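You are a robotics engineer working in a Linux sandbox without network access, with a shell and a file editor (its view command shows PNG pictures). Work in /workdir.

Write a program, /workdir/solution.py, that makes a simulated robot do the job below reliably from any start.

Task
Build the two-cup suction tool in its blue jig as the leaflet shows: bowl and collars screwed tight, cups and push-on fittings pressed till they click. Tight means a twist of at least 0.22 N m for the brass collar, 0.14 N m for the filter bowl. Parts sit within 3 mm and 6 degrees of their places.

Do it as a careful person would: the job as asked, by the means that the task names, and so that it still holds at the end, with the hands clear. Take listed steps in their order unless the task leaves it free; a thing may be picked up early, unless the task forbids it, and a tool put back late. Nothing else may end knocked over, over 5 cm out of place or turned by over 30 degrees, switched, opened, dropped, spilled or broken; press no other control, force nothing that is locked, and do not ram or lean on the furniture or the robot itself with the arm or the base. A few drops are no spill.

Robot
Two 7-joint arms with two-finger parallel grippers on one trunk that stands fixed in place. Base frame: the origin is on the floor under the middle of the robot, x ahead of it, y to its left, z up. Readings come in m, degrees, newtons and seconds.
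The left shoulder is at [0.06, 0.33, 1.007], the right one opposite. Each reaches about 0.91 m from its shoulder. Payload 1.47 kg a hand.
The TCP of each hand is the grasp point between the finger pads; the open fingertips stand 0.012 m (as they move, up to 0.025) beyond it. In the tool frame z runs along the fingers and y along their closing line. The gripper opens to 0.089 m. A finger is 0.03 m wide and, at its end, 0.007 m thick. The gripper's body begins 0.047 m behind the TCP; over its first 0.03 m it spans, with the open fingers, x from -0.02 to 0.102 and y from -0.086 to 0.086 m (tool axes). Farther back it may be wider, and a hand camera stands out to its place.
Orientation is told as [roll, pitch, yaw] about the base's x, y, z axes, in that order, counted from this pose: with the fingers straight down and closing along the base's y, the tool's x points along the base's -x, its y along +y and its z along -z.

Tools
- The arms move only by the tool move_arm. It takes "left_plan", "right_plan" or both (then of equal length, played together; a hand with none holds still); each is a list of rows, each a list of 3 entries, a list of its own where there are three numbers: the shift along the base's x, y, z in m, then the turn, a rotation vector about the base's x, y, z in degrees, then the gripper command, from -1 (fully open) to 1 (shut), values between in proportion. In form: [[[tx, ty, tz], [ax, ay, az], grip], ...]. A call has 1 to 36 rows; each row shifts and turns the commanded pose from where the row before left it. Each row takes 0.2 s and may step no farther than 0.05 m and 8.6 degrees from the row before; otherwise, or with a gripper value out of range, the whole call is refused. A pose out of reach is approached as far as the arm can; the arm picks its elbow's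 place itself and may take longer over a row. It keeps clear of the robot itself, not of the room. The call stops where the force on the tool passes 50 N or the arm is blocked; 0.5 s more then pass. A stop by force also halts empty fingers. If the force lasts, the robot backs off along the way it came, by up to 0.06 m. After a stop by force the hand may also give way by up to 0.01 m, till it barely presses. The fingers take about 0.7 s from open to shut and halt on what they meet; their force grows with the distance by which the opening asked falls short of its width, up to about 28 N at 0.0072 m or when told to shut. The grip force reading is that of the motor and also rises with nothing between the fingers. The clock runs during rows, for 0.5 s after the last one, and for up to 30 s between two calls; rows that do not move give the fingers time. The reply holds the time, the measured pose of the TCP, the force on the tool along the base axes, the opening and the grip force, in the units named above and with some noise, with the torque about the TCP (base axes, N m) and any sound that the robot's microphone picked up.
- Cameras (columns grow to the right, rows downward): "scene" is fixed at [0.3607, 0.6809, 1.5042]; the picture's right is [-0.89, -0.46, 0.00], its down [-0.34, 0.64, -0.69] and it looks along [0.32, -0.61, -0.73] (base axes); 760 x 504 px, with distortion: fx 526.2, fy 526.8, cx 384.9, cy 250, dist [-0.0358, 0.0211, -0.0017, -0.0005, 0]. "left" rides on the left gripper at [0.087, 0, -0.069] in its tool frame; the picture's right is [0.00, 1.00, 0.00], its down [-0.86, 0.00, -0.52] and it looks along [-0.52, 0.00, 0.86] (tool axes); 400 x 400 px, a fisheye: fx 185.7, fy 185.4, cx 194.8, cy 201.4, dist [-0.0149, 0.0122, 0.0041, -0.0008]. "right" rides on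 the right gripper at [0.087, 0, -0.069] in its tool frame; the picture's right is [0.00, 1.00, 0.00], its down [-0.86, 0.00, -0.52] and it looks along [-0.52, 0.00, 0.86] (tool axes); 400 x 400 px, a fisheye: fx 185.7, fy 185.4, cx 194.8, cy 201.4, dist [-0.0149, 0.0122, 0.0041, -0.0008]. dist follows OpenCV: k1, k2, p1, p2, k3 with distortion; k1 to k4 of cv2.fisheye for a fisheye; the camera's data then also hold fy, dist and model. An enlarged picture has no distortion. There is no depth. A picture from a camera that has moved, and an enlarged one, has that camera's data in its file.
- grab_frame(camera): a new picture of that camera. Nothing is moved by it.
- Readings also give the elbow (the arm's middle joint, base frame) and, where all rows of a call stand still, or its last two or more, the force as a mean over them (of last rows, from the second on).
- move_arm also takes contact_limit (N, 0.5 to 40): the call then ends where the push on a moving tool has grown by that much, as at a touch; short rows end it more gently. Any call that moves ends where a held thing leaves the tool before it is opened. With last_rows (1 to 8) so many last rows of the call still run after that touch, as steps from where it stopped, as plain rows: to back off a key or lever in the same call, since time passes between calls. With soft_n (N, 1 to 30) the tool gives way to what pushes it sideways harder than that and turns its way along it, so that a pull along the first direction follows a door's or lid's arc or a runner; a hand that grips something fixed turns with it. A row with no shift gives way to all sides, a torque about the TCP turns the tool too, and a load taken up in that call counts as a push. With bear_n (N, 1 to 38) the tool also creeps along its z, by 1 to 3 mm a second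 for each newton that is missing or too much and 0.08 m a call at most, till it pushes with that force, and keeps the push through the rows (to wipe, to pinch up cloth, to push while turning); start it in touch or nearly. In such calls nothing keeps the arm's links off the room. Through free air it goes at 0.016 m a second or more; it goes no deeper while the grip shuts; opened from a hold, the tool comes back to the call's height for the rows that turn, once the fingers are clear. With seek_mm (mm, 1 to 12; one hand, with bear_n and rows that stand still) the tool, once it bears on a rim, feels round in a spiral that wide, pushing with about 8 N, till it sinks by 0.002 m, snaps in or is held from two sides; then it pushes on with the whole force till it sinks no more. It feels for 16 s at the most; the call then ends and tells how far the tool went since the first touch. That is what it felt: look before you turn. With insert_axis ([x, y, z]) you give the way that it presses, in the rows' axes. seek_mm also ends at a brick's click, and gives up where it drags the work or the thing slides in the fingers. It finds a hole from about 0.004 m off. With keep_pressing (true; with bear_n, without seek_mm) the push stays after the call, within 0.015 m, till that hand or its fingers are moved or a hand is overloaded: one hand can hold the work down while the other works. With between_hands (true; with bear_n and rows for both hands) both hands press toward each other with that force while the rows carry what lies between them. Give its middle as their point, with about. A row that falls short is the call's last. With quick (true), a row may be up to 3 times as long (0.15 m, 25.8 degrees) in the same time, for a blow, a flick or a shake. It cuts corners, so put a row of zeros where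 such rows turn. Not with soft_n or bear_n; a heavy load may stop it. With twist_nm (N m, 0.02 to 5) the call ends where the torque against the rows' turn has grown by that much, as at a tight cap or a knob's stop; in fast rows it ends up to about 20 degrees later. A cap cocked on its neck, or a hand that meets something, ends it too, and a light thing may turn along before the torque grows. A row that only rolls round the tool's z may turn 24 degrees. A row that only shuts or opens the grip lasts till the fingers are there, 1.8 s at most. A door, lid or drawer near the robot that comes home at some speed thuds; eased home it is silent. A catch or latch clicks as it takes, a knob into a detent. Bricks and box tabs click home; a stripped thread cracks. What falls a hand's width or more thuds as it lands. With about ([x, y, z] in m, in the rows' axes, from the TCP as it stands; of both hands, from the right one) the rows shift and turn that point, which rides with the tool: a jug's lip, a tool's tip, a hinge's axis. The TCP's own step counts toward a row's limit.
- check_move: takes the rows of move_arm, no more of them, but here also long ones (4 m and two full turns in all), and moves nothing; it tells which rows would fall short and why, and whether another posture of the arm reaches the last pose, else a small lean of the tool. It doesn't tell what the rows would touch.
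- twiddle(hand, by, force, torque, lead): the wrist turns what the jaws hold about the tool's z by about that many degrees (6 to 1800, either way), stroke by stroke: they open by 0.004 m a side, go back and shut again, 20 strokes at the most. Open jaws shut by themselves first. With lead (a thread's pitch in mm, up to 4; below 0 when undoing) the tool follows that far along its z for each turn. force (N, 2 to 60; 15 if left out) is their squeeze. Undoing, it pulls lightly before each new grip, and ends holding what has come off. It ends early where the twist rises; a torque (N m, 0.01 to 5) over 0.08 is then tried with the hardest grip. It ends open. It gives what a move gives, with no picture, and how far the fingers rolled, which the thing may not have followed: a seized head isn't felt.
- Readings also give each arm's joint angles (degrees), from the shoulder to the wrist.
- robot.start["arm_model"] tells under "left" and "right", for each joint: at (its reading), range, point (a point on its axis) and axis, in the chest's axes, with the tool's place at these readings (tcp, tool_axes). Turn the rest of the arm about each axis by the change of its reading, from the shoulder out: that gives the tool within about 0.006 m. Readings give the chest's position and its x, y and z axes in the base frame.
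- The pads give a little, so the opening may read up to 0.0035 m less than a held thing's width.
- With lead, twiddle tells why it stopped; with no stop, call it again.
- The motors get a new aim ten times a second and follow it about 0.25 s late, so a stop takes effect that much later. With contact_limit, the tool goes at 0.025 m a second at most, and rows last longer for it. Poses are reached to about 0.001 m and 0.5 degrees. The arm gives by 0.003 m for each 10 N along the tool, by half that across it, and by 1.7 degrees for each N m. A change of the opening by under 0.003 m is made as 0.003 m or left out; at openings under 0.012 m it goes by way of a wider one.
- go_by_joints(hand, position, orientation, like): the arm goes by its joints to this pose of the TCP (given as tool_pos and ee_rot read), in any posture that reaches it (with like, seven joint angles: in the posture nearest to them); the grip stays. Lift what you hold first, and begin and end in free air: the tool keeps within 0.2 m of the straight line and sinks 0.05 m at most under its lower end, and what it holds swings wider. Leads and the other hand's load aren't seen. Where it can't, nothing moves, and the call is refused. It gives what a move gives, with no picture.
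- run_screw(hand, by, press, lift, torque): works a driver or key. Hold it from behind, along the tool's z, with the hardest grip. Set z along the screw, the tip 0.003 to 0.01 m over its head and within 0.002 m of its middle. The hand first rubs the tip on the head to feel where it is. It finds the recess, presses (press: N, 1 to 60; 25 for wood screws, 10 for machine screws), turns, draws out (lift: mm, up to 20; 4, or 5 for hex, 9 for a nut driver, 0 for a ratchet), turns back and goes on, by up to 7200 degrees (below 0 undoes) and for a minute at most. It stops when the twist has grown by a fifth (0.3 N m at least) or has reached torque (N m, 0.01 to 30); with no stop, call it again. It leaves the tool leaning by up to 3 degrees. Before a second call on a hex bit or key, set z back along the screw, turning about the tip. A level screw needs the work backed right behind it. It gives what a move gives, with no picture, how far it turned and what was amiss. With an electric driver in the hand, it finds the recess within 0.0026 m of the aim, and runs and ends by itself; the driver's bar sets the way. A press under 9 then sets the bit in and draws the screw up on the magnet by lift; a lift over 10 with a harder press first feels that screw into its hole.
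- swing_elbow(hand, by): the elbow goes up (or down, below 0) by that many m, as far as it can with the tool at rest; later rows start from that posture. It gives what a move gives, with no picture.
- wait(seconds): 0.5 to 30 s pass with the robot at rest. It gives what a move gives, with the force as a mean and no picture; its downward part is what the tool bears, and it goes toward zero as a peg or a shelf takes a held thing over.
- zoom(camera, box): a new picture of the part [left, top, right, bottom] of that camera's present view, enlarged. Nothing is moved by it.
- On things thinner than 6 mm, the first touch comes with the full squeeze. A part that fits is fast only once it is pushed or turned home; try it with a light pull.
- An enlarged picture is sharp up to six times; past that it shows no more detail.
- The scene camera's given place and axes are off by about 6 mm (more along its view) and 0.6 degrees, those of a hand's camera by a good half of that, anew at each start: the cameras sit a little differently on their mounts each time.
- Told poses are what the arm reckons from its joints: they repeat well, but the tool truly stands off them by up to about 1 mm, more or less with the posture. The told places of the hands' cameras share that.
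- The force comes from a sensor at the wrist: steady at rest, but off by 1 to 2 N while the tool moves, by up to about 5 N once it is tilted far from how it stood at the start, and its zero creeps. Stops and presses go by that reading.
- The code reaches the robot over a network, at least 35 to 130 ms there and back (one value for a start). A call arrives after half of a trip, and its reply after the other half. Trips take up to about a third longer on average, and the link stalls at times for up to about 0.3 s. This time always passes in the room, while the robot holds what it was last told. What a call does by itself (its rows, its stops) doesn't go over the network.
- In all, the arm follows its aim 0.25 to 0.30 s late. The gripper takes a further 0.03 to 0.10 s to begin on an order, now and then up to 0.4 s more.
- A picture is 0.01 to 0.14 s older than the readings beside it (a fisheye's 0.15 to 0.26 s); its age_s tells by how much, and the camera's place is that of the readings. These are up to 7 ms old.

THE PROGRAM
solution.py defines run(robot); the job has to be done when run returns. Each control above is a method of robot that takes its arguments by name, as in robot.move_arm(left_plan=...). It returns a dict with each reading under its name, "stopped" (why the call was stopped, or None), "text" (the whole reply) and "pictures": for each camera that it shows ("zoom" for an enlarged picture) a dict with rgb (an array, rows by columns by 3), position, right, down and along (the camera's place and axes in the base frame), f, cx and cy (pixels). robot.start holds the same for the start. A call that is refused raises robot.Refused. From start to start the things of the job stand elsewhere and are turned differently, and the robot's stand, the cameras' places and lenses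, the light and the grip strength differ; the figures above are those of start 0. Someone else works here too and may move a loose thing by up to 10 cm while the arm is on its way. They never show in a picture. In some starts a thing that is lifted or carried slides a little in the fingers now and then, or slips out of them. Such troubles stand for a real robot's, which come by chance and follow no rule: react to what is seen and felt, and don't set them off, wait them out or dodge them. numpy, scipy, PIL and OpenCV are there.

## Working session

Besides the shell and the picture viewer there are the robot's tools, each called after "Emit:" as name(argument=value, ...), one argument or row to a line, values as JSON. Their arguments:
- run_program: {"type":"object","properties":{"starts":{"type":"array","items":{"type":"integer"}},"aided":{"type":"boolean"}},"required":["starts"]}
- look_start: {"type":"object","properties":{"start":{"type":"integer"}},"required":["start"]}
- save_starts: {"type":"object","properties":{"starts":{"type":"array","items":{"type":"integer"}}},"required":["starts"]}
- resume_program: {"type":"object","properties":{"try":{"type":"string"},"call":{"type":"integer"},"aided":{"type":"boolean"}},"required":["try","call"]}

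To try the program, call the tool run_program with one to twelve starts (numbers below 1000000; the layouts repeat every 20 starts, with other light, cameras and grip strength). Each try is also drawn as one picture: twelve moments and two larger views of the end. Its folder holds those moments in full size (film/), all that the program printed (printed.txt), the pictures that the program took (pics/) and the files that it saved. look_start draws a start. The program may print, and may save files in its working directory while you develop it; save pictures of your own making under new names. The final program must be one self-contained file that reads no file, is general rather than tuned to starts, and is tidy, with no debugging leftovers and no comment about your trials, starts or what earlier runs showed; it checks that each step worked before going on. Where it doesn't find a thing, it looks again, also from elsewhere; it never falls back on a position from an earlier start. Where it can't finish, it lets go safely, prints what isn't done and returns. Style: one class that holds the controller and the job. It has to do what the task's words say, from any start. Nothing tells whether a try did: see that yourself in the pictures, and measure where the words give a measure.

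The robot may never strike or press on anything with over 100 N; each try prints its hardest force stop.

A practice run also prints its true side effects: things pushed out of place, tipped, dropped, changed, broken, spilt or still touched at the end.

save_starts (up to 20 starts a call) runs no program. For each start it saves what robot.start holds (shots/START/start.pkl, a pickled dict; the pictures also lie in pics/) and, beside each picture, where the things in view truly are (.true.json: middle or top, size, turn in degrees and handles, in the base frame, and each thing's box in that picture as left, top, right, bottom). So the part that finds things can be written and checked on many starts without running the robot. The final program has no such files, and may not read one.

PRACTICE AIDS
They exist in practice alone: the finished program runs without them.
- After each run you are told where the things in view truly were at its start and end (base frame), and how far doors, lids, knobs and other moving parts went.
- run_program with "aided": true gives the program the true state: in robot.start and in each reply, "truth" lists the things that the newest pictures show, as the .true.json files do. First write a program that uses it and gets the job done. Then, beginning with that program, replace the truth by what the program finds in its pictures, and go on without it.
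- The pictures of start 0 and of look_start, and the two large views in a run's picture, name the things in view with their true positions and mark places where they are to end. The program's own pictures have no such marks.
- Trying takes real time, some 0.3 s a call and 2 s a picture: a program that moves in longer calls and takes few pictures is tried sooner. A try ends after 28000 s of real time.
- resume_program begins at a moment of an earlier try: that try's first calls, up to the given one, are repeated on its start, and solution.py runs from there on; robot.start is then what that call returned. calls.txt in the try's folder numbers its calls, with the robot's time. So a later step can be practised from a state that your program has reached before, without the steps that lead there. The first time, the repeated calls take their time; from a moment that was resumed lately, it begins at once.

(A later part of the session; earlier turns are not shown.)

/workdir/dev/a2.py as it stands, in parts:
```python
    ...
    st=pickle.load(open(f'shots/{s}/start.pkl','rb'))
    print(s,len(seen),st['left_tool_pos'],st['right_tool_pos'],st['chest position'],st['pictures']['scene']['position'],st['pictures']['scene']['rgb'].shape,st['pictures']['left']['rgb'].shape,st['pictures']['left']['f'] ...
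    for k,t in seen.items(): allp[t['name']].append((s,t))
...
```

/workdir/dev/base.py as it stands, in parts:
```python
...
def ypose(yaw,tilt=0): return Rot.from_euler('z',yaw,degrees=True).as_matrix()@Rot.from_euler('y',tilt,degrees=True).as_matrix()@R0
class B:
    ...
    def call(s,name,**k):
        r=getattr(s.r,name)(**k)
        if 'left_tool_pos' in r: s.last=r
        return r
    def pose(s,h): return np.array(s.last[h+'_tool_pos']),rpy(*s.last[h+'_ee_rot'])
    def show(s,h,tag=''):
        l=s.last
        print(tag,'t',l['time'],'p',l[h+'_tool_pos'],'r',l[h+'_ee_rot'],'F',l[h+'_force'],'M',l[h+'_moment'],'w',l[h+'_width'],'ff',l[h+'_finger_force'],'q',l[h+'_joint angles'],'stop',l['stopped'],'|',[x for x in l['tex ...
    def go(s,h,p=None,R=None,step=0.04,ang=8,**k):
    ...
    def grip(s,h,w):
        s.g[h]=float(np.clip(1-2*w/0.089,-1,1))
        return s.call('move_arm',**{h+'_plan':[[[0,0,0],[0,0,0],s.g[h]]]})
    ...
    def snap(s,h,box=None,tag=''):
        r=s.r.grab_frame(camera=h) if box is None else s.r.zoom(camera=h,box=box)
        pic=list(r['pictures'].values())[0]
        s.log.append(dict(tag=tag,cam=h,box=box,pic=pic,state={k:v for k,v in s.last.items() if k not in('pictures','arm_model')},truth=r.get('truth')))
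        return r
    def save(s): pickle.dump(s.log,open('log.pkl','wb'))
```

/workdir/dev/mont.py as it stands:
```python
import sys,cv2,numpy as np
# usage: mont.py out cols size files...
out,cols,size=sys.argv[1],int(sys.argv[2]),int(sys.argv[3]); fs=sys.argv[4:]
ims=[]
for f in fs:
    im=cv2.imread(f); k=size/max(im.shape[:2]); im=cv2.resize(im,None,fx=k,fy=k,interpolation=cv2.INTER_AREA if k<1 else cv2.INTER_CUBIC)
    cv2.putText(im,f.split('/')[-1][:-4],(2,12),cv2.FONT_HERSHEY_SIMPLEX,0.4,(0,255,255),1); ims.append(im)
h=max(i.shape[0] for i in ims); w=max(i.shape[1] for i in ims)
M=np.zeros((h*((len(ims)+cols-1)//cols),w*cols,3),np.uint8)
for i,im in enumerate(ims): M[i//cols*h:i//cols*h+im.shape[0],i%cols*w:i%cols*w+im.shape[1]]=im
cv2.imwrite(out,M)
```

View /workdir/dev/m.png

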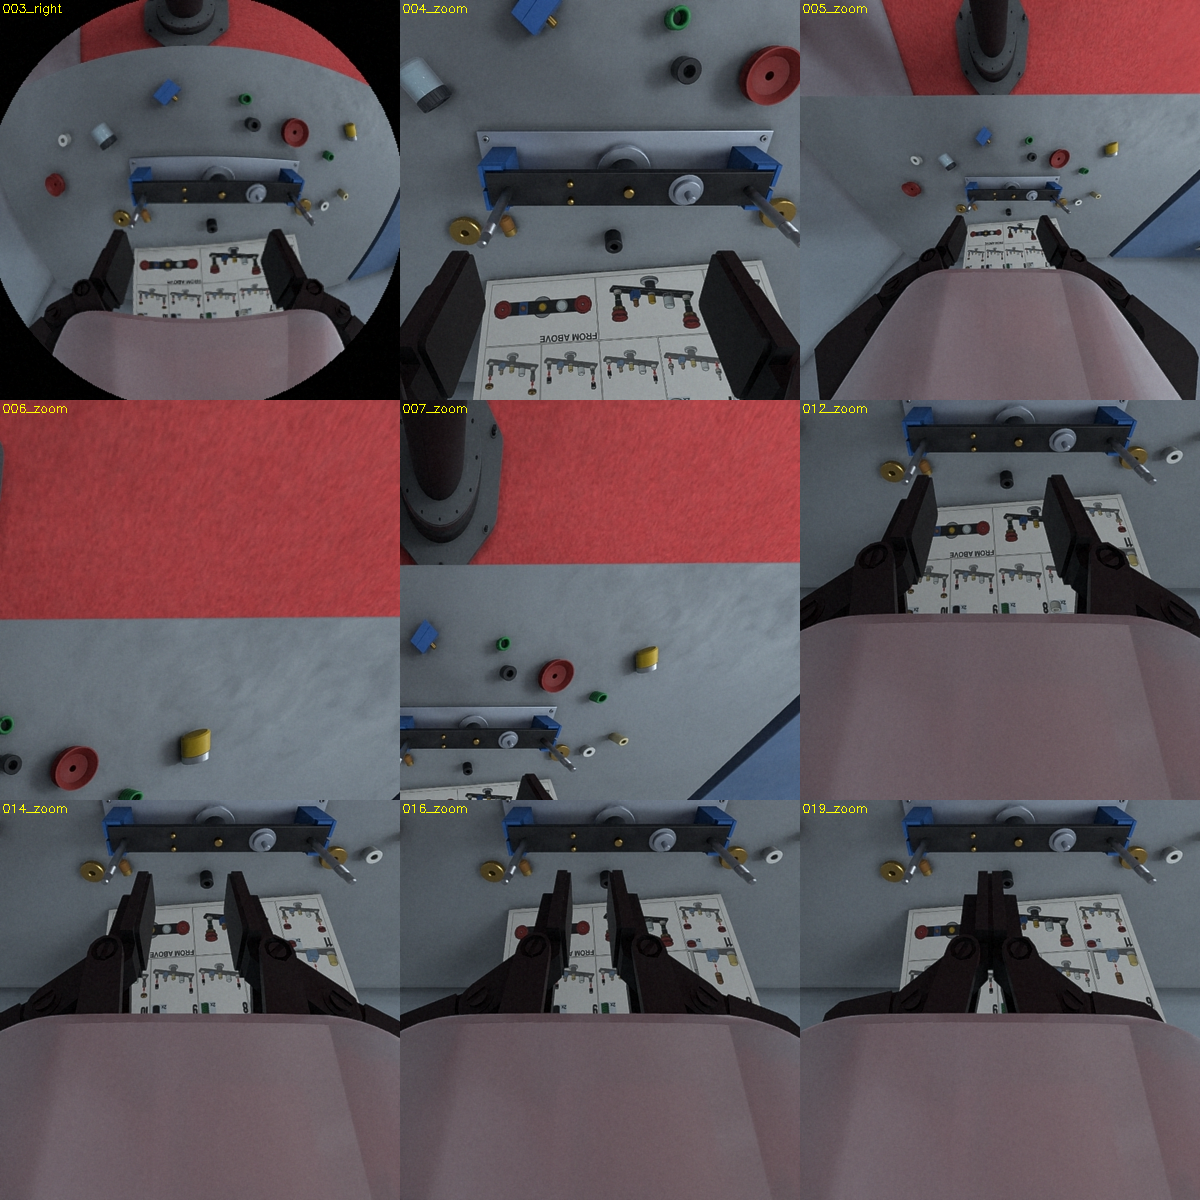

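```bash
cd /workdir; cat >> dev/base.py <<'EOF'
    def campose(s,h):
        p,R=s.pose(h); Rc=np.array([[0,1,0],[-0.8555,0,-0.5178],[-0.5178,0,0.8555]]).T
        return p+R@np.array([0.087,0,-0.069]),R@Rc
    def zoomat(s,h,P,rad,tag=''):
        c,Rc=s.campose(h); v=Rc.T@(np.array(P)-c); pic=s.r.start['pictures'][h] if h in s.r.start.get('pictures',{}) else dict(f=185.7,cx=194.8,cy=201.4)
        th=np.arctan2(np.hypot(v[0],v[1]),v[2]); ph=np.arctan2(v[1],v[0])
        u=pic['cx']+pic['f']*th*np.cos(ph); w=pic['cy']+pic['f']*th*np.sin(ph); k=pic['f']*rad/np.linalg.norm(v)
        return s.snap(h,[int(max(0,u-k)),int(max(0,w-k)),int(min(400,u+k)),int(min(400,w+k))],tag)
EOF
cat > dev/e2.py <<'EOF'
def run(robot):
    b=B(robot)
    b.go('right',[0.45,-0.15,0.98],ypose(0)); b.show('right')
    b.go('left',[0.45,0.25,1.05],ypose(90,0)); b.show('left')
    b.go('left',[0.45,0.18,0.96],ypose(90,65)); b.show('left')
    robot.wait(seconds=0.5)
    def shots(tag):
        b.call('wait',seconds=0.5); b.show('right',tag)
        b.zoomat('left',[0.45,-0.15,1.08],0.16,tag); b.zoomat('left',[0.45,-0.15,1.01],0.075,tag)
    shots('side open')
    b.grip('right',0.02); shots('side 20')
    b.go('right',None,ypose(-90)); shots('cam 20')
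    b.grip('right',0.089); shots('cam open')
    b.grip('right',0.054); shots('cam 54')
    b.go('right',None,ypose(-180)); b.grip('right',0.02); shots('side2 20')
    b.go('right',None,ypose(-270)); shots('back 20')
    b.grip('right',0.0); shots('back 0')
    b.grip('right',0.089); shots('back open')
    b.save()
EOF
cat dev/base.py dev/e2.py > solution.py
```

```text
(no output)
```

Emit:
run_program(
  starts=[0],
)

```text
start 0: the program ran to its end; ended at 37 s after 40 calls; force stops 0; side effects: none; picture: runs/005_start0/film.png
truly, at the start (base frame, m): guide bush middle [0.741, 0.364, 0.748], turned -86.0 degrees; stem spring middle [0.615, 0.33, 0.752], turned -62.0 degrees; stem sleeve middle [0.571, 0.147, 0.753], turned 82.0 degrees; guide bush middle [0.58, -0.223, 0.748], turned 138.0 degrees; stem spring middle [0.527, 0.132, 0.752], turned -135.0 degrees; stem sleeve middle [0.79, 0.083, 0.753], turned -176.0 degrees; filter element middle [0.705, 0.412, 0.755], turned 67.0 degrees; brass collar middle [0.748, 0.302, 0.746], turned -94.0 degrees; bellows cup middle [0.577, 0.233, 0.752], turned 13.0 degrees; brass collar middle [0.777, -0.123, 0.746], turned -43.0 degrees; bellows cup middle [0.68, -0.283, 0.752], turned -157.0 degrees; filter bowl middle [0.584, -0.12, 0.757], turned -148.0 degrees; vacuum sensor middle [0.552, 0.385, 0.752], turned -148.0 degrees; vacuum ejector middle [0.521, 0.005, 0.753], turned 47.0 degrees; bronze silencer middle [0.766, -0.062, 0.749], turned -165.0 degrees; tool bar middle [0.68, 0.09, 0.825], turned -90.0 degrees
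truly, at the end (base frame, m): guide bush middle [0.741, 0.364, 0.748], turned -86.0 degrees; stem spring middle [0.615, 0.33, 0.752], turned -62.0 degrees; stem sleeve middle [0.571, 0.147, 0.753], turned 82.0 degrees; guide bush middle [0.58, -0.223, 0.748], turned 138.0 degrees; stem spring middle [0.527, 0.132, 0.752], turned -135.0 degrees; stem sleeve middle [0.79, 0.083, 0.753], turned -176.0 degrees; filter element middle [0.705, 0.412, 0.755], turned 67.0 degrees; brass collar middle [0.748, 0.302, 0.746], turned -94.0 degrees; bellows cup middle [0.577, 0.233, 0.752], turned 13.0 degrees; brass collar middle [0.777, -0.123, 0.746], turned -43.0 degrees; bellows cup middle [0.68, -0.283, 0.752], turned -157.0 degrees; filter bowl middle [0.584, -0.12, 0.757], turned -148.0 degrees; vacuum sensor middle [0.552, 0.385, 0.752], turned -148.0 degrees; vacuum ejector middle [0.521, 0.005, 0.753], turned 47.0 degrees; bronze silencer middle [0.766, -0.062, 0.749], turned -165.0 degrees; tool bar middle [0.68, 0.09, 0.825], turned -90.0 degrees
 t 1.4 p [0.4503, -0.1502, 0.9804] r [0.0, 0.1, 0.0] F [-0.1, -0.5, -0.3] M [0.06, -0.03, 0.0] w 0.0889 ff 0.1 q [40.2, -8.3, -14.8, 123.4, -2.3, 64.6, -153.4] stop None | ["right joints allow a turn about the tool's z of: [330.0, -20.0]"]
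 t 4.5 p [0.4507, 0.2509, 1.0495] r [-0.1, 0.2, 90.1] F [-0.2, 0.0, -0.4] M [-0.01, -0.02, 0.0] w 0.0889 ff 0.1 q [64.0, -23.3, -43.7, 119.2, -16.1, 78.4, -64.0] stop None | ["left joints allow a turn about the tool's z of: [150.0, -250.0]"]
 t 6.9 p [0.4498, 0.1792, 0.96] r [0.1, 64.8, 89.6] F [0.3, -0.2, -0.1] M [-0.02, 0.0, -0.02] w 0.0889 ff 0.1 q [84.6, -56.6, -84.0, 142.4, 12.6, 42.8, -96.5] stop None | ["left joints allow a turn about the tool's z of: [130.0, -300.0]"]
side open t 9.1 p [0.4502, -0.1502, 0.9801] r [0.0, 0.0, 0.0] F [-0.1, 0.0, 0.1] M [0.0, -0.01, -0.01] w 0.0889 ff 0.0 q [40.2, -8.3, -14.7, 123.5, -2.4, 64.5, -153.3] stop None | []
side 20 t 11.9 p [0.4502, -0.1502, 0.9801] r [0.0, 0.0, 0.0] F [-0.1, -0.1, -0.1] M [0.02, -0.01, -0.01] w 0.0196 ff 0.0 q [40.2, -8.3, -14.7, 123.5, -2.4, 64.5, -153.3] stop None | []
cam 20 t 16.2 p [0.4501, -0.15, 0.9803] r [0.0, -0.1, -90.1] F [0.1, -0.2, -0.3] M [0.04, 0.01, 0.0] w 0.0196 ff 0.1 q [33.2, -8.1, -8.0, 123.4, -1.3, 64.6, -64.0] stop None | []
cam open t 19.0 p [0.4501, -0.15, 0.9803] r [0.0, -0.1, -90.1] F [0.0, -0.3, -0.3] M [0.05, 0.01, 0.0] w 0.0886 ff 0.1 q [33.2, -8.0, -8.0, 123.4, -1.3, 64.6, -64.0] stop None | []
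cam 54 t 21.5 p [0.4501, -0.15, 0.9803] r [0.0, -0.1, -90.1] F [0.1, -0.1, -0.3] M [0.02, 0.01, 0.0] w 0.0542 ff 0.1 q [33.2, -8.0, -8.0, 123.4, -1.3, 64.6, -64.0] stop None | []
side2 20 t 27.1 p [0.45, -0.1497, 0.9803] r [0.0, 0.0, 179.9] F [0.0, 0.2, -0.2] M [-0.02, 0.01, 0.0] w 0.0203 ff 0.1 q [26.4, -8.0, -1.6, 123.4, -0.2, 64.6, 25.1] stop None | []
back 20 t 31.5 p [0.45, -0.1499, 0.9804] r [-0.1, -0.1, 90.4] F [0.2, -0.1, -0.2] M [0.02, 0.03, 0.0] w 0.0203 ff 0.0 q [19.8, -8.1, 4.7, 123.6, 0.8, 64.3, 113.7] stop None | []
back 0 t 33.8 p [0.45, -0.1499, 0.9804] r [-0.1, -0.1, 90.4] F [-0.1, -0.1, -0.1] M [0.01, -0.01, 0.0] w 0.0 ff 19.9 q [19.8, -8.2, 4.7, 123.6, 0.8, 64.3, 113.7] stop None | []
back open t 36.6 p [0.45, -0.1499, 0.9804] r [-0.1, -0.1, 90.4] F [-0.1, -0.2, -0.2] M [0.03, -0.01, 0.0] w 0.0889 ff 0.0 q [19.8, -8.1, 4.7, 123.6, 0.8, 64.3, 113.7] stop None | []
```

```bash
cd /workdir; d=$(ls -d runs/* | tail -1); cat $d/printed.txt | cut -c1-200; python3 dev/mont.py dev/m.png 4 400 $(ls $d/pics/*zoom.png | head -16)
```

```text
 t 1.4 p [0.4503, -0.1502, 0.9804] r [0.0, 0.1, 0.0] F [-0.1, -0.5, -0.3] M [0.06, -0.03, 0.0] w 0.0889 ff 0.1 q [40.2, -8.3, -14.8, 123.4, -2.3, 64.6, -153.4] stop None | ["right joints allow a turn 
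 t 4.5 p [0.4507, 0.2509, 1.0495] r [-0.1, 0.2, 90.1] F [-0.2, 0.0, -0.4] M [-0.01, -0.02, 0.0] w 0.0889 ff 0.1 q [64.0, -23.3, -43.7, 119.2, -16.1, 78.4, -64.0] stop None | ["left joints allow a turn
 t 6.9 p [0.4498, 0.1792, 0.96] r [0.1, 64.8, 89.6] F [0.3, -0.2, -0.1] M [-0.02, 0.0, -0.02] w 0.0889 ff 0.1 q [84.6, -56.6, -84.0, 142.4, 12.6, 42.8, -96.5] stop None | ["left joints allow a turn ab
side open t 9.1 p [0.4502, -0.1502, 0.9801] r [0.0, 0.0, 0.0] F [-0.1, 0.0, 0.1] M [0.0, -0.01, -0.01] w 0.0889 ff 0.0 q [40.2, -8.3, -14.7, 123.5, -2.4, 64.5, -153.3] stop None | []
side 20 t 11.9 p [0.4502, -0.1502, 0.9801] r [0.0, 0.0, 0.0] F [-0.1, -0.1, -0.1] M [0.02, -0.01, -0.01] w 0.0196 ff 0.0 q [40.2, -8.3, -14.7, 123.5, -2.4, 64.5, -153.3] stop None | []
cam 20 t 16.2 p [0.4501, -0.15, 0.9803] r [0.0, -0.1, -90.1] F [0.1, -0.2, -0.3] M [0.04, 0.01, 0.0] w 0.0196 ff 0.1 q [33.2, -8.1, -8.0, 123.4, -1.3, 64.6, -64.0] stop None | []
cam open t 19.0 p [0.4501, -0.15, 0.9803] r [0.0, -0.1, -90.1] F [0.0, -0.3, -0.3] M [0.05, 0.01, 0.0] w 0.0886 ff 0.1 q [33.2, -8.0, -8.0, 123.4, -1.3, 64.6, -64.0] stop None | []
cam 54 t 21.5 p [0.4501, -0.15, 0.9803] r [0.0, -0.1, -90.1] F [0.1, -0.1, -0.3] M [0.02, 0.01, 0.0] w 0.0542 ff 0.1 q [33.2, -8.0, -8.0, 123.4, -1.3, 64.6, -64.0] stop None | []
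side2 20 t 27.1 p [0.45, -0.1497, 0.9803] r [0.0, 0.0, 179.9] F [0.0, 0.2, -0.2] M [-0.02, 0.01, 0.0] w 0.0203 ff 0.1 q [26.4, -8.0, -1.6, 123.4, -0.2, 64.6, 25.1] stop None | []
back 20 t 31.5 p [0.45, -0.1499, 0.9804] r [-0.1, -0.1, 90.4] F [0.2, -0.1, -0.2] M [0.02, 0.03, 0.0] w 0.0203 ff 0.0 q [19.8, -8.1, 4.7, 123.6, 0.8, 64.3, 113.7] stop None | []
back 0 t 33.8 p [0.45, -0.1499, 0.9804] r [-0.1, -0.1, 90.4] F [-0.1, -0.1, -0.1] M [0.01, -0.01, 0.0] w 0.0 ff 19.9 q [19.8, -8.2, 4.7, 123.6, 0.8, 64.3, 113.7] stop None | []
back open t 36.6 p [0.45, -0.1499, 0.9804] r [-0.1, -0.1, 90.4] F [-0.1, -0.2, -0.2] M [0.03, -0.01, 0.0] w 0.0889 ff 0.0 q [19.8, -8.1, 4.7, 123.6, 0.8, 64.3, 113.7] stop None | []
```

View /workdir/dev/m.png

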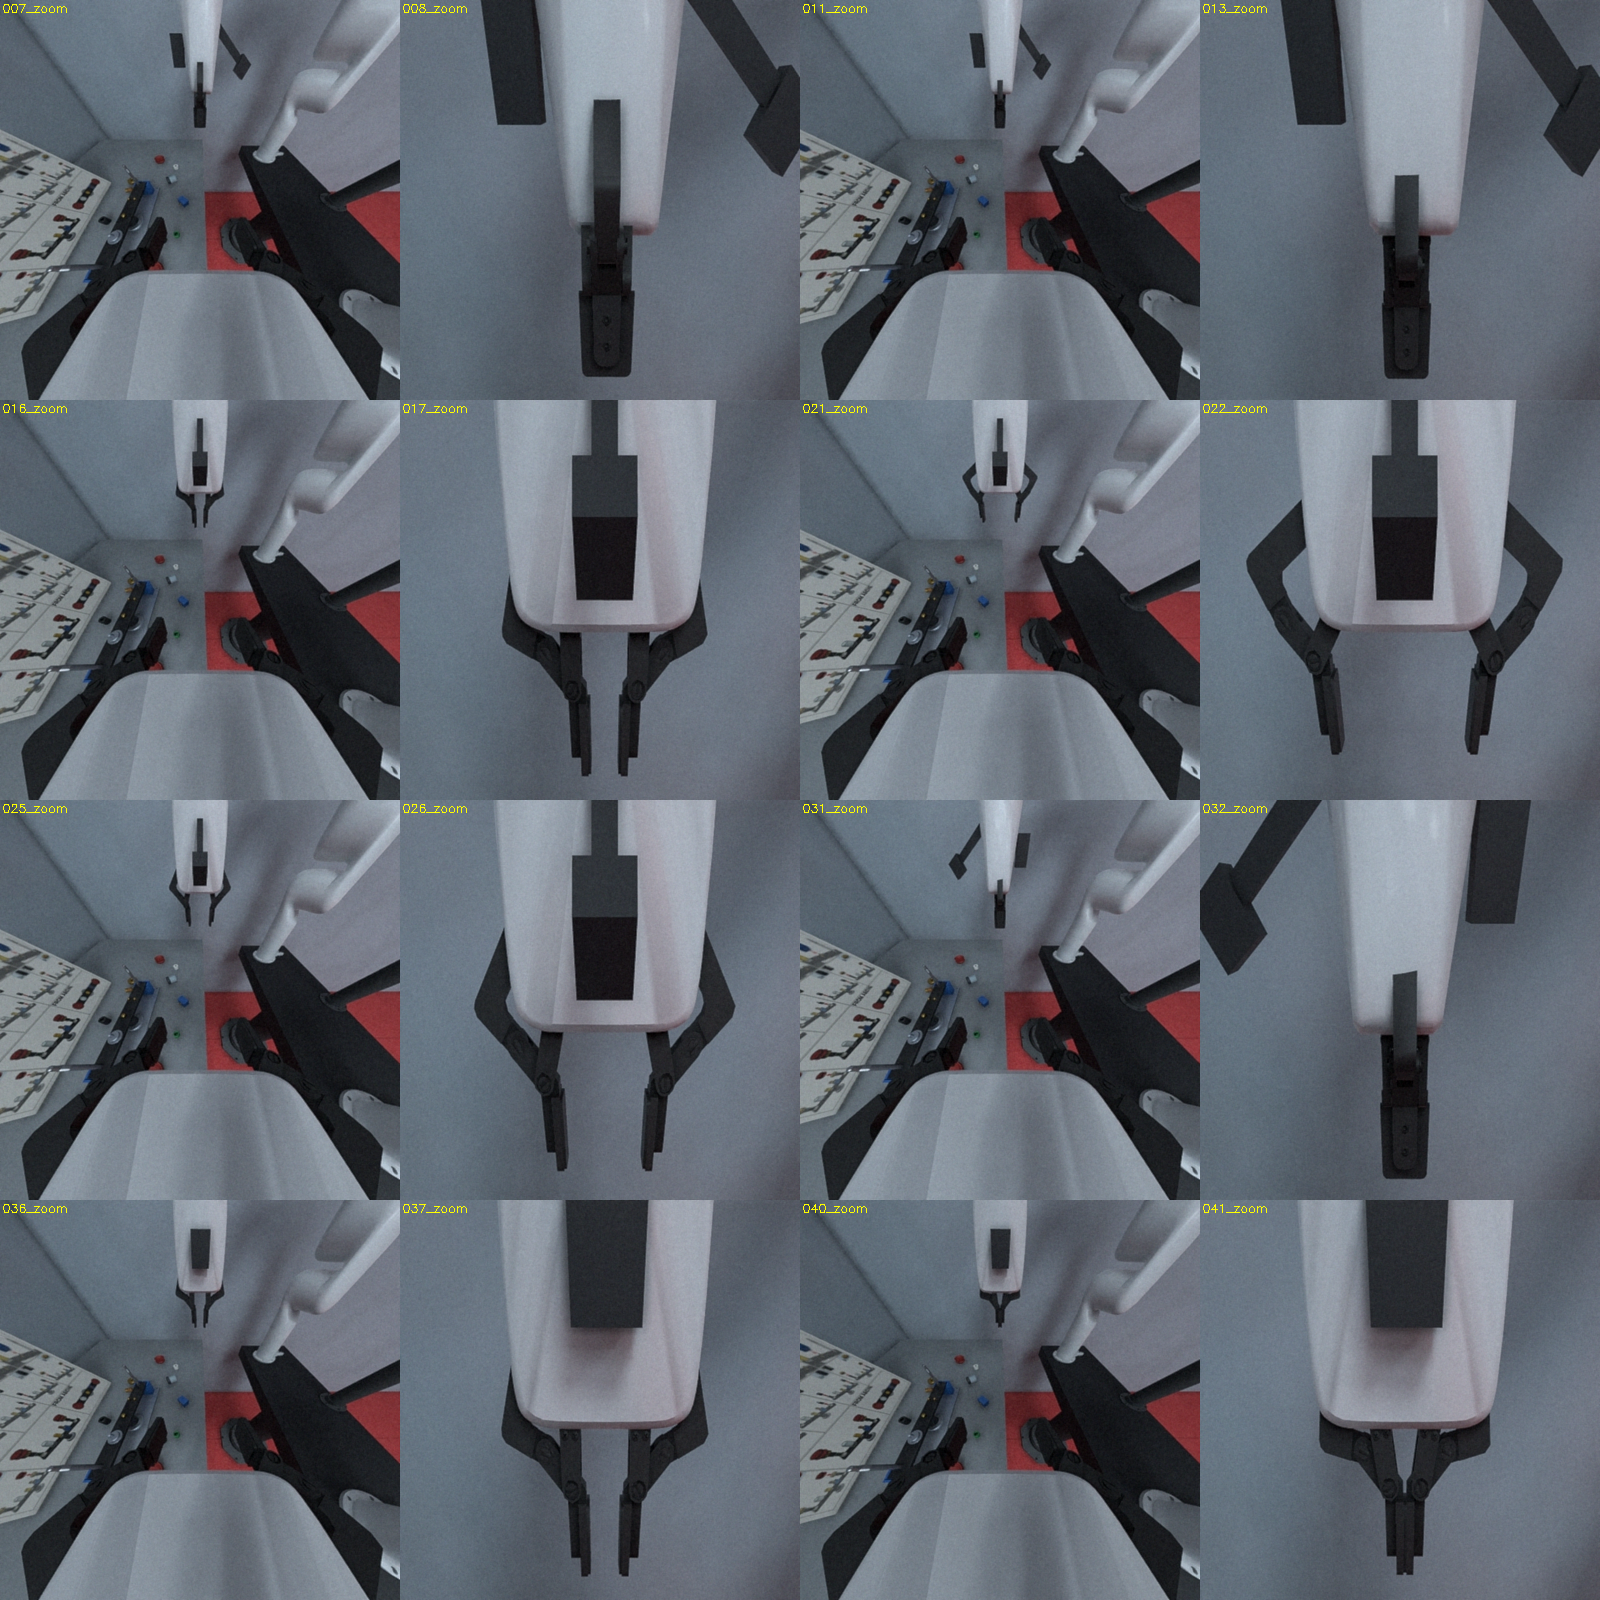

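```bash
cd /workdir; cat > dev/util.py <<'EOF'
import numpy as np,cv2,pickle,glob,sys
from scipy.spatial.transform import Rotation as Rot
R0=np.diag([-1.,1.,-1.])
def rpy(r,p,y): return Rot.from_euler('xyz',[r,p,y],degrees=True).as_matrix()@R0
def proj(pic,P):
    v=(P-pic['position'])@np.array([pic['right'],pic['down'],pic['along']]).T
    return np.stack([pic['cx']+pic['f']*v[...,0]/v[...,2],pic['cy']+pic['f']*v[...,1]/v[...,2]],-1)
def rect(pic,o,u,v,ur,vr,k,grid=10,gain=1.5):
    U,V=np.meshgrid(np.arange(ur[0]*k,ur[1]*k)/k,np.arange(vr[0]*k,vr[1]*k)/k)
    P=o+U[...,None]*u/1000+V[...,None]*v/1000; uv=proj(pic,P).astype(np.float32)
    im=cv2.remap(np.ascontiguousarray(pic['rgb'][...,::-1]),uv[...,0],uv[...,1],cv2.INTER_CUBIC)
    im=np.clip((im/255.)**0.7*255*gain/1.5,0,255).astype(np.uint8); ov=im.copy()
    for a in range(int(np.ceil(ur[0]/grid))*grid,int(ur[1]),grid):
        x=int((a-ur[0])*k); cv2.line(ov,(x,0),(x,im.shape[0]),(0,255,0),1)
        if a%(2*grid)==0: cv2.putText(im,str(a),(x+1,10),0,0.35,(0,255,255),1); cv2.putText(ov,str(a),(x+1,10),0,0.35,(0,255,255),1)
    for a in range(int(np.ceil(vr[0]/grid))*grid,int(vr[1]),grid):
        y=int((a-vr[0])*k); cv2.line(ov,(0,y),(im.shape[1],y),(0,255,0),1)
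        if a%(2*grid)==0: cv2.putText(im,str(a),(1,y-1),0,0.35,(0,255,255),1); cv2.putText(ov,str(a),(1,y-1),0,0.35,(0,255,255),1)
    return cv2.addWeighted(im,0.75,ov,0.25,0)
def tile(ims,cols):
    h=max(i.shape[0] for i in ims); w=max(i.shape[1] for i in ims)
    M=np.zeros((h*((len(ims)+cols-1)//cols),w*cols,3),np.uint8)
    for i,im in enumerate(ims): M[i//cols*h:i//cols*h+im.shape[0],i%cols*w:i%cols*w+im.shape[1]]=im
    return M
def lastrun(): return sorted(glob.glob('/workdir/runs/*'))[-1]
EOF
cat > dev/a3.py <<'EOF'
from util import *
L=pickle.load(open('../runs/005_start0/log.pkl','rb'))
ims=[]
for i,ax in [(2,0),(3,0),(11,0),(5,1),(7,1),(9,1)]:
    e=L[i]; p=np.array(e['state']['right_tool_pos']); R=rpy(*e['state']['right_ee_rot'])
    if i==2: ims.append(rect(e['pic'],p,R[:,ax],R[:,2],(-130,130),(-220,30),2))
    else: ims.append(rect(e['pic'],p,R[:,ax],R[:,2],(-60,115) if ax==0 else (-88,88),(-130,35),3))
cv2.imwrite('m.png',tile(ims,3))
EOF
cd dev; python3 a3.py
```

```text
(no output)
```

View /workdir/dev/m.png

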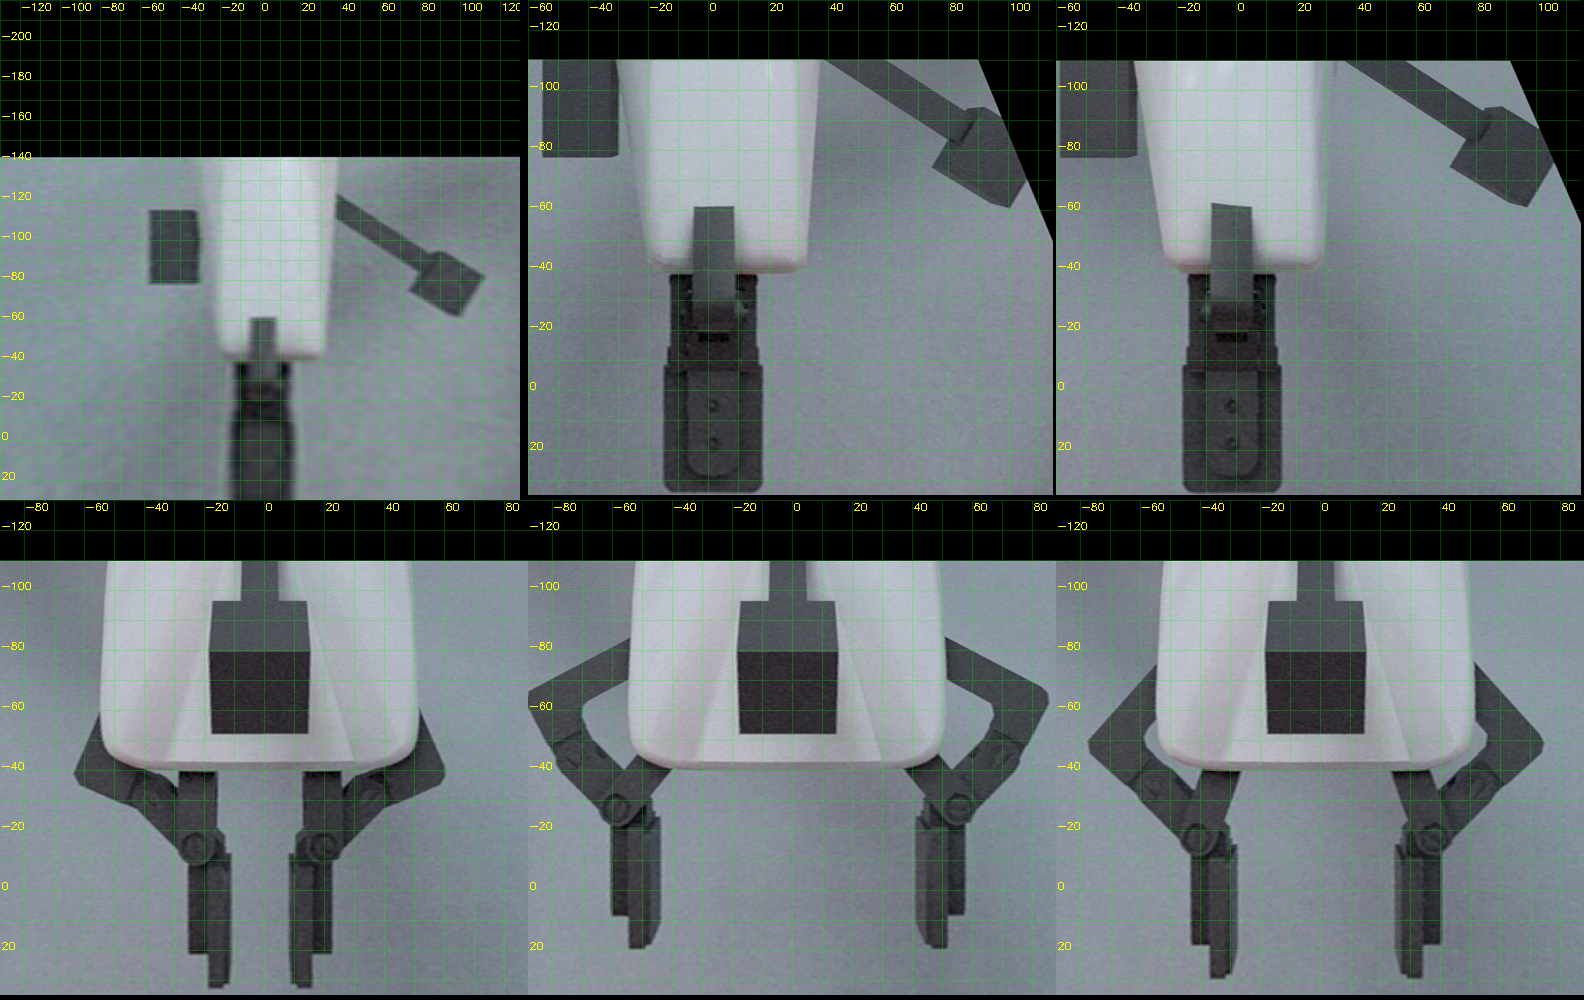

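```bash
cd /workdir; cat > dev/e3.py <<'EOF'
def run(robot):
    b=B(robot)
    T={}
    for t in robot.start['truth']: T.setdefault(t['name'],[]).append(np.array(t['centre']))
    def view(h,P,yaw,tilt,dist,rad,tag,zmin=0.83):
        R=ypose(yaw,tilt); Rc=R@np.array([[0,1,0],[-0.8555,0,-0.5178],[-0.5178,0,0.8555]]).T
        p=np.array(P)-Rc[:,2]*dist-R@np.array([0.087,0,-0.069]); p[2]=max(p[2],zmin)
        b.go(h,p,R); b.call('wait',seconds=0.5); b.show(h,tag)
        b.zoomat(h,P,rad,tag)
    b.go('right',[0.4,-0.3,1.05],ypose(0))
    b.go('left',[0.5,0.23,0.95],ypose(0,-40))
    for y,z,rad in [(0.215,0.875,0.03),(0.215,0.82,0.05),(0.15,0.82,0.03),(0.09,0.815,0.03),(0.03,0.815,0.03),(0.09,0.8,0.18)]:
        view('left',[0.68,y,z],0,-45,0.19 if rad<0.1 else 0.25,rad,f'bar {y} {z}',0.84)
    b.go('left',[0.55,0.2,0.98],ypose(0,-10))
    for y,z,rad in [(0.215,0.83,0.05),(0.15,0.82,0.03),(0.06,0.815,0.06),(0.09,0.8,0.18)]:
        view('left',[0.68,y,z],0,-10,0.22,rad,f'bar top {y} {z}',0.94)
    b.go('left',[0.55,0.3,0.95],ypose(0,-10))
    for n,P,yaw in [('cup',[0.577,0.233,0.752],0),('spring',[0.615,0.33,0.752],0),('sensor',[0.552,0.385,0.752],32),('sleeve',[0.571,0.147,0.753],-10),('ejector',[0.521,0.005,0.753],-30)]:
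        b.go('left',[P[0]-0.03,P[1],0.86],ypose(yaw,-10))
        view('left',P,yaw,-10,0.17,0.035,n,0.81); view('left',P,yaw,-35,0.18,0.035,n,0.81)
    b.go('left',[0.55,0.35,0.95],ypose(0,-10))
    for n,P,yaw in [('collar',[0.748,0.302,0.746],20),('bush',[0.741,0.364,0.748],0),('filter',[0.705,0.412,0.755],0)]:
        b.go('left',[P[0]-0.03,P[1]+0.03,0.9],ypose(yaw,-10))
        view('left',P,yaw,-10,0.19,0.035,n,0.83); view('left',P,yaw,-35,0.2,0.035,n,0.83)
    b.go('left',[0.55,0.35,1.0],ypose(0,0)); b.go('left',[0.4,0.35,1.05],ypose(0,0))
    for n,P,yaw in [('bowl',[0.584,-0.12,0.757],10),('bowl',[0.584,-0.12,0.757],-60),('silencer',[0.766,-0.062,0.749],-80)]:
        b.go('right',[P[0]-0.03,P[1]-0.05,0.95],ypose(yaw,-10))
        view('right',P,yaw,-10,0.19,0.035,n,0.83 if n=='bowl' else 0.93)
    b.save()
EOF
cat dev/base.py dev/e3.py > solution.py
```

```text
(no output)
```

Emit:
run_program(
  starts=[0],
  aided=true,
)

```text
start 0: the program ran to its end; ended at 107 s after 105 calls; force stops 0; side effects: none; picture: runs/006_start0/film.png
truly, at the start (base frame, m): guide bush middle [0.741, 0.364, 0.748], turned -86.0 degrees; stem spring middle [0.615, 0.33, 0.752], turned -62.0 degrees; stem sleeve middle [0.571, 0.147, 0.753], turned 82.0 degrees; guide bush middle [0.58, -0.223, 0.748], turned 138.0 degrees; stem spring middle [0.527, 0.132, 0.752], turned -135.0 degrees; stem sleeve middle [0.79, 0.083, 0.753], turned -176.0 degrees; filter element middle [0.705, 0.412, 0.755], turned 67.0 degrees; brass collar middle [0.748, 0.302, 0.746], turned -94.0 degrees; bellows cup middle [0.577, 0.233, 0.752], turned 13.0 degrees; brass collar middle [0.777, -0.123, 0.746], turned -43.0 degrees; bellows cup middle [0.68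, -0.283, 0.752], turned -157.0 degrees; filter bowl middle [0.584, -0.12, 0.757], turned -148.0 degrees; vacuum sensor middle [0.552, 0.385, 0.752], turned -148.0 degrees; vacuum ejector middle [0.521, 0.005, 0.753], turned 47.0 degrees; bronze silencer middle [0.766, -0.062, 0.749], turned -165.0 degrees; tool bar middle [0.68, 0.09, 0.825], turned -90.0 degrees
truly, at the end (base frame, m): guide bush middle [0.741, 0.364, 0.748], turned -86.0 degrees; stem spring middle [0.615, 0.33, 0.752], turned -62.0 degrees; stem sleeve middle [0.571, 0.147, 0.753], turned 82.0 degrees; guide bush middle [0.58, -0.223, 0.748], turned 138.0 degrees; stem spring middle [0.527, 0.132, 0.752], turned -135.0 degrees; stem sleeve middle [0.79, 0.083, 0.753], turned -176.0 degrees; filter element middle [0.705, 0.412, 0.755], turned 67.0 degrees; brass collar middle [0.748, 0.302, 0.746], turned -94.0 degrees; bellows cup middle [0.487, 0.229, 0.752], turned 10.0 degrees; brass collar middle [0.777, -0.123, 0.746], turned -43.0 degrees; bellows cup middle [0.68, -0.283, 0.752], turned -157.0 degrees; filter bowl middle [0.584, -0.12, 0.757], turned -148.0 degrees; vacuum sensor middle [0.552, 0.385, 0.752], turned -148.0 degrees; vacuum ejector middle [0.521, 0.005, 0.753], turned 47.0 degrees; bronze silencer middle [0.766, -0.062, 0.749], turned -165.0 degrees; tool bar middle [0.68, 0.09, 0.825], turned -90.0 degrees
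[0.0, 0.03, 0.02] w 0.0889 ff 0.1 q [111.2, -10.0, -114.4, 145.4, -97.1, 23.6, -63.3] stop None | []
sleeve t 55.6 p [0.5579, 0.1491, 0.8282] r [0.0, -10.3, -10.4] F [-0.1, 0.0, -0.2] M [0.0, -0.03, 0.0] w 0.0889 ff 0.1 q [137.4, -39.7, -111.7, 119.7, -56.5, 46.8, -132.1] stop None | []
sleeve t 58.2 p [0.5183, 0.1568, 0.8186] r [-0.3, -35.1, -9.7] F [0.2, -0.1, 0.0] M [0.01, 0.03, 0.01] w 0.0889 ff 0.0 q [134.7, -22.5, -118.9, 137.8, -108.4, 18.9, -79.0] stop None | []
ejector t 62.7 p [0.5085, 0.0125, 0.8284] r [-0.2, -10.1, -29.8] F [0.3, 0.1, -0.3] M [-0.01, 0.03, -0.01] w 0.0889 ff 0.0 q [155.9, -42.6, -113.4, 115.0, -56.3, 48.4, -137.5] stop None | []
ejector t 65.3 p [0.4745, 0.0313, 0.8189] r [-0.1, -34.9, -30.0] F [0.3, 0.0, -0.1] M [0.0, 0.02, 0.0] w 0.0889 ff 0.1 q [152.3, -26.6, -122.2, 133.7, -107.2, 17.2, -87.4] stop None | []
collar t 72.5 p [0.7219, 0.2924, 0.836] r [-0.1, -9.9, 20.1] F [0.2, 0.3, 0.0] M [-0.04, 0.04, 0.0] w 0.0889 ff 0.1 q [148.4, -52.3, -127.9, 83.2, -51.7, 59.2, -128.3] stop None | []
collar t 75.1 p [0.6824, 0.2843, 0.8351] r [-1.3, -34.5, 21.4] F [0.8, 7.7, 8.7] M [-0.89, 0.33, -0.14] w 0.0889 ff 0.1 q [147.4, -34.3, -138.0, 111.7, -83.4, 31.3, -90.0] stop None | []
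bush t 80.0 p [0.7135, 0.3654, 0.8387] r [0.1, -10.2, 0.1] F [0.0, 0.2, 0.1] M [-0.03, 0.01, 0.0] w 0.0889 ff 0.0 q [136.8, -52.0, -124.5, 87.5, -50.4, 55.8, -155.6] stop None | []
bush t 83.4 p [0.6689, 0.3625, 0.8291] r [-0.1, -35.0, 0.1] F [0.4, 0.0, -0.2] M [0.0, 0.03, 0.02] w 0.0889 ff 0.0 q [130.9, -35.6, -137.7, 116.0, -84.1, 11.9, -119.4] stop None | []
filter t 87.3 p [0.6775, 0.4116, 0.8451] r [0.0, -10.0, -0.2] F [0.0, 0.2, 0.2] M [-0.02, 0.01, 0.0] w 0.0889 ff 0.1 q [127.3, -46.4, -123.3, 96.6, -47.2, 52.3, -160.2] stop None | []
filter t 89.9 p [0.6328, 0.4122, 0.8302] r [0.2, -34.9, -0.2] F [0.7, 0.2, 0.0] M [-0.03, 0.08, 0.0] w 0.0889 ff 0.0 q [123.4, -31.0, -139.1, 122.2, -83.5, 5.4, -124.0] stop None | []
bowl t 97.3 p [0.5567, -0.1247, 0.8468] r [-0.3, -10.2, 10.0] F [-0.1, 0.1, 0.0] M [-0.02, -0.01, 0.0] w 0.0889 ff 0.1 q [42.0, 16.7, -19.3, 121.2, 5.0, 33.2, -170.1] stop None | []
bowl t 102.4 p [0.5702, -0.0963, 0.8467] r [0.1, -10.0, -59.8] F [0.0, 0.0, -0.1] M [-0.02, 0.0, 0.0] w 0.0889 ff 0.1 q [54.0, 27.8, -29.6, 105.4, 4.5, 49.4, -95.6] stop None | []
silencer t 106.6 p [0.7186, -0.1097, 0.9399] r [0.2, -9.9, -78.3] F [0.0, 0.1, -0.3] M [-0.01, 0.0, 0.0] w 0.0889 ff 0.0 q [26.9, 63.8, -22.3, 24.7, 10.0, 93.9, -84.6] stop None | []
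```

```bash
cd /workdir; d=$(ls -d runs/* | tail -1); python3 dev/mont.py dev/m.png 4 400 $(ls $d/pics/*zoom.png | head -12);  python3 dev/mont.py dev/m2.png 5 340 $(ls $d/pics/*zoom.png | tail -n +13)
```

```text
(no output)
```

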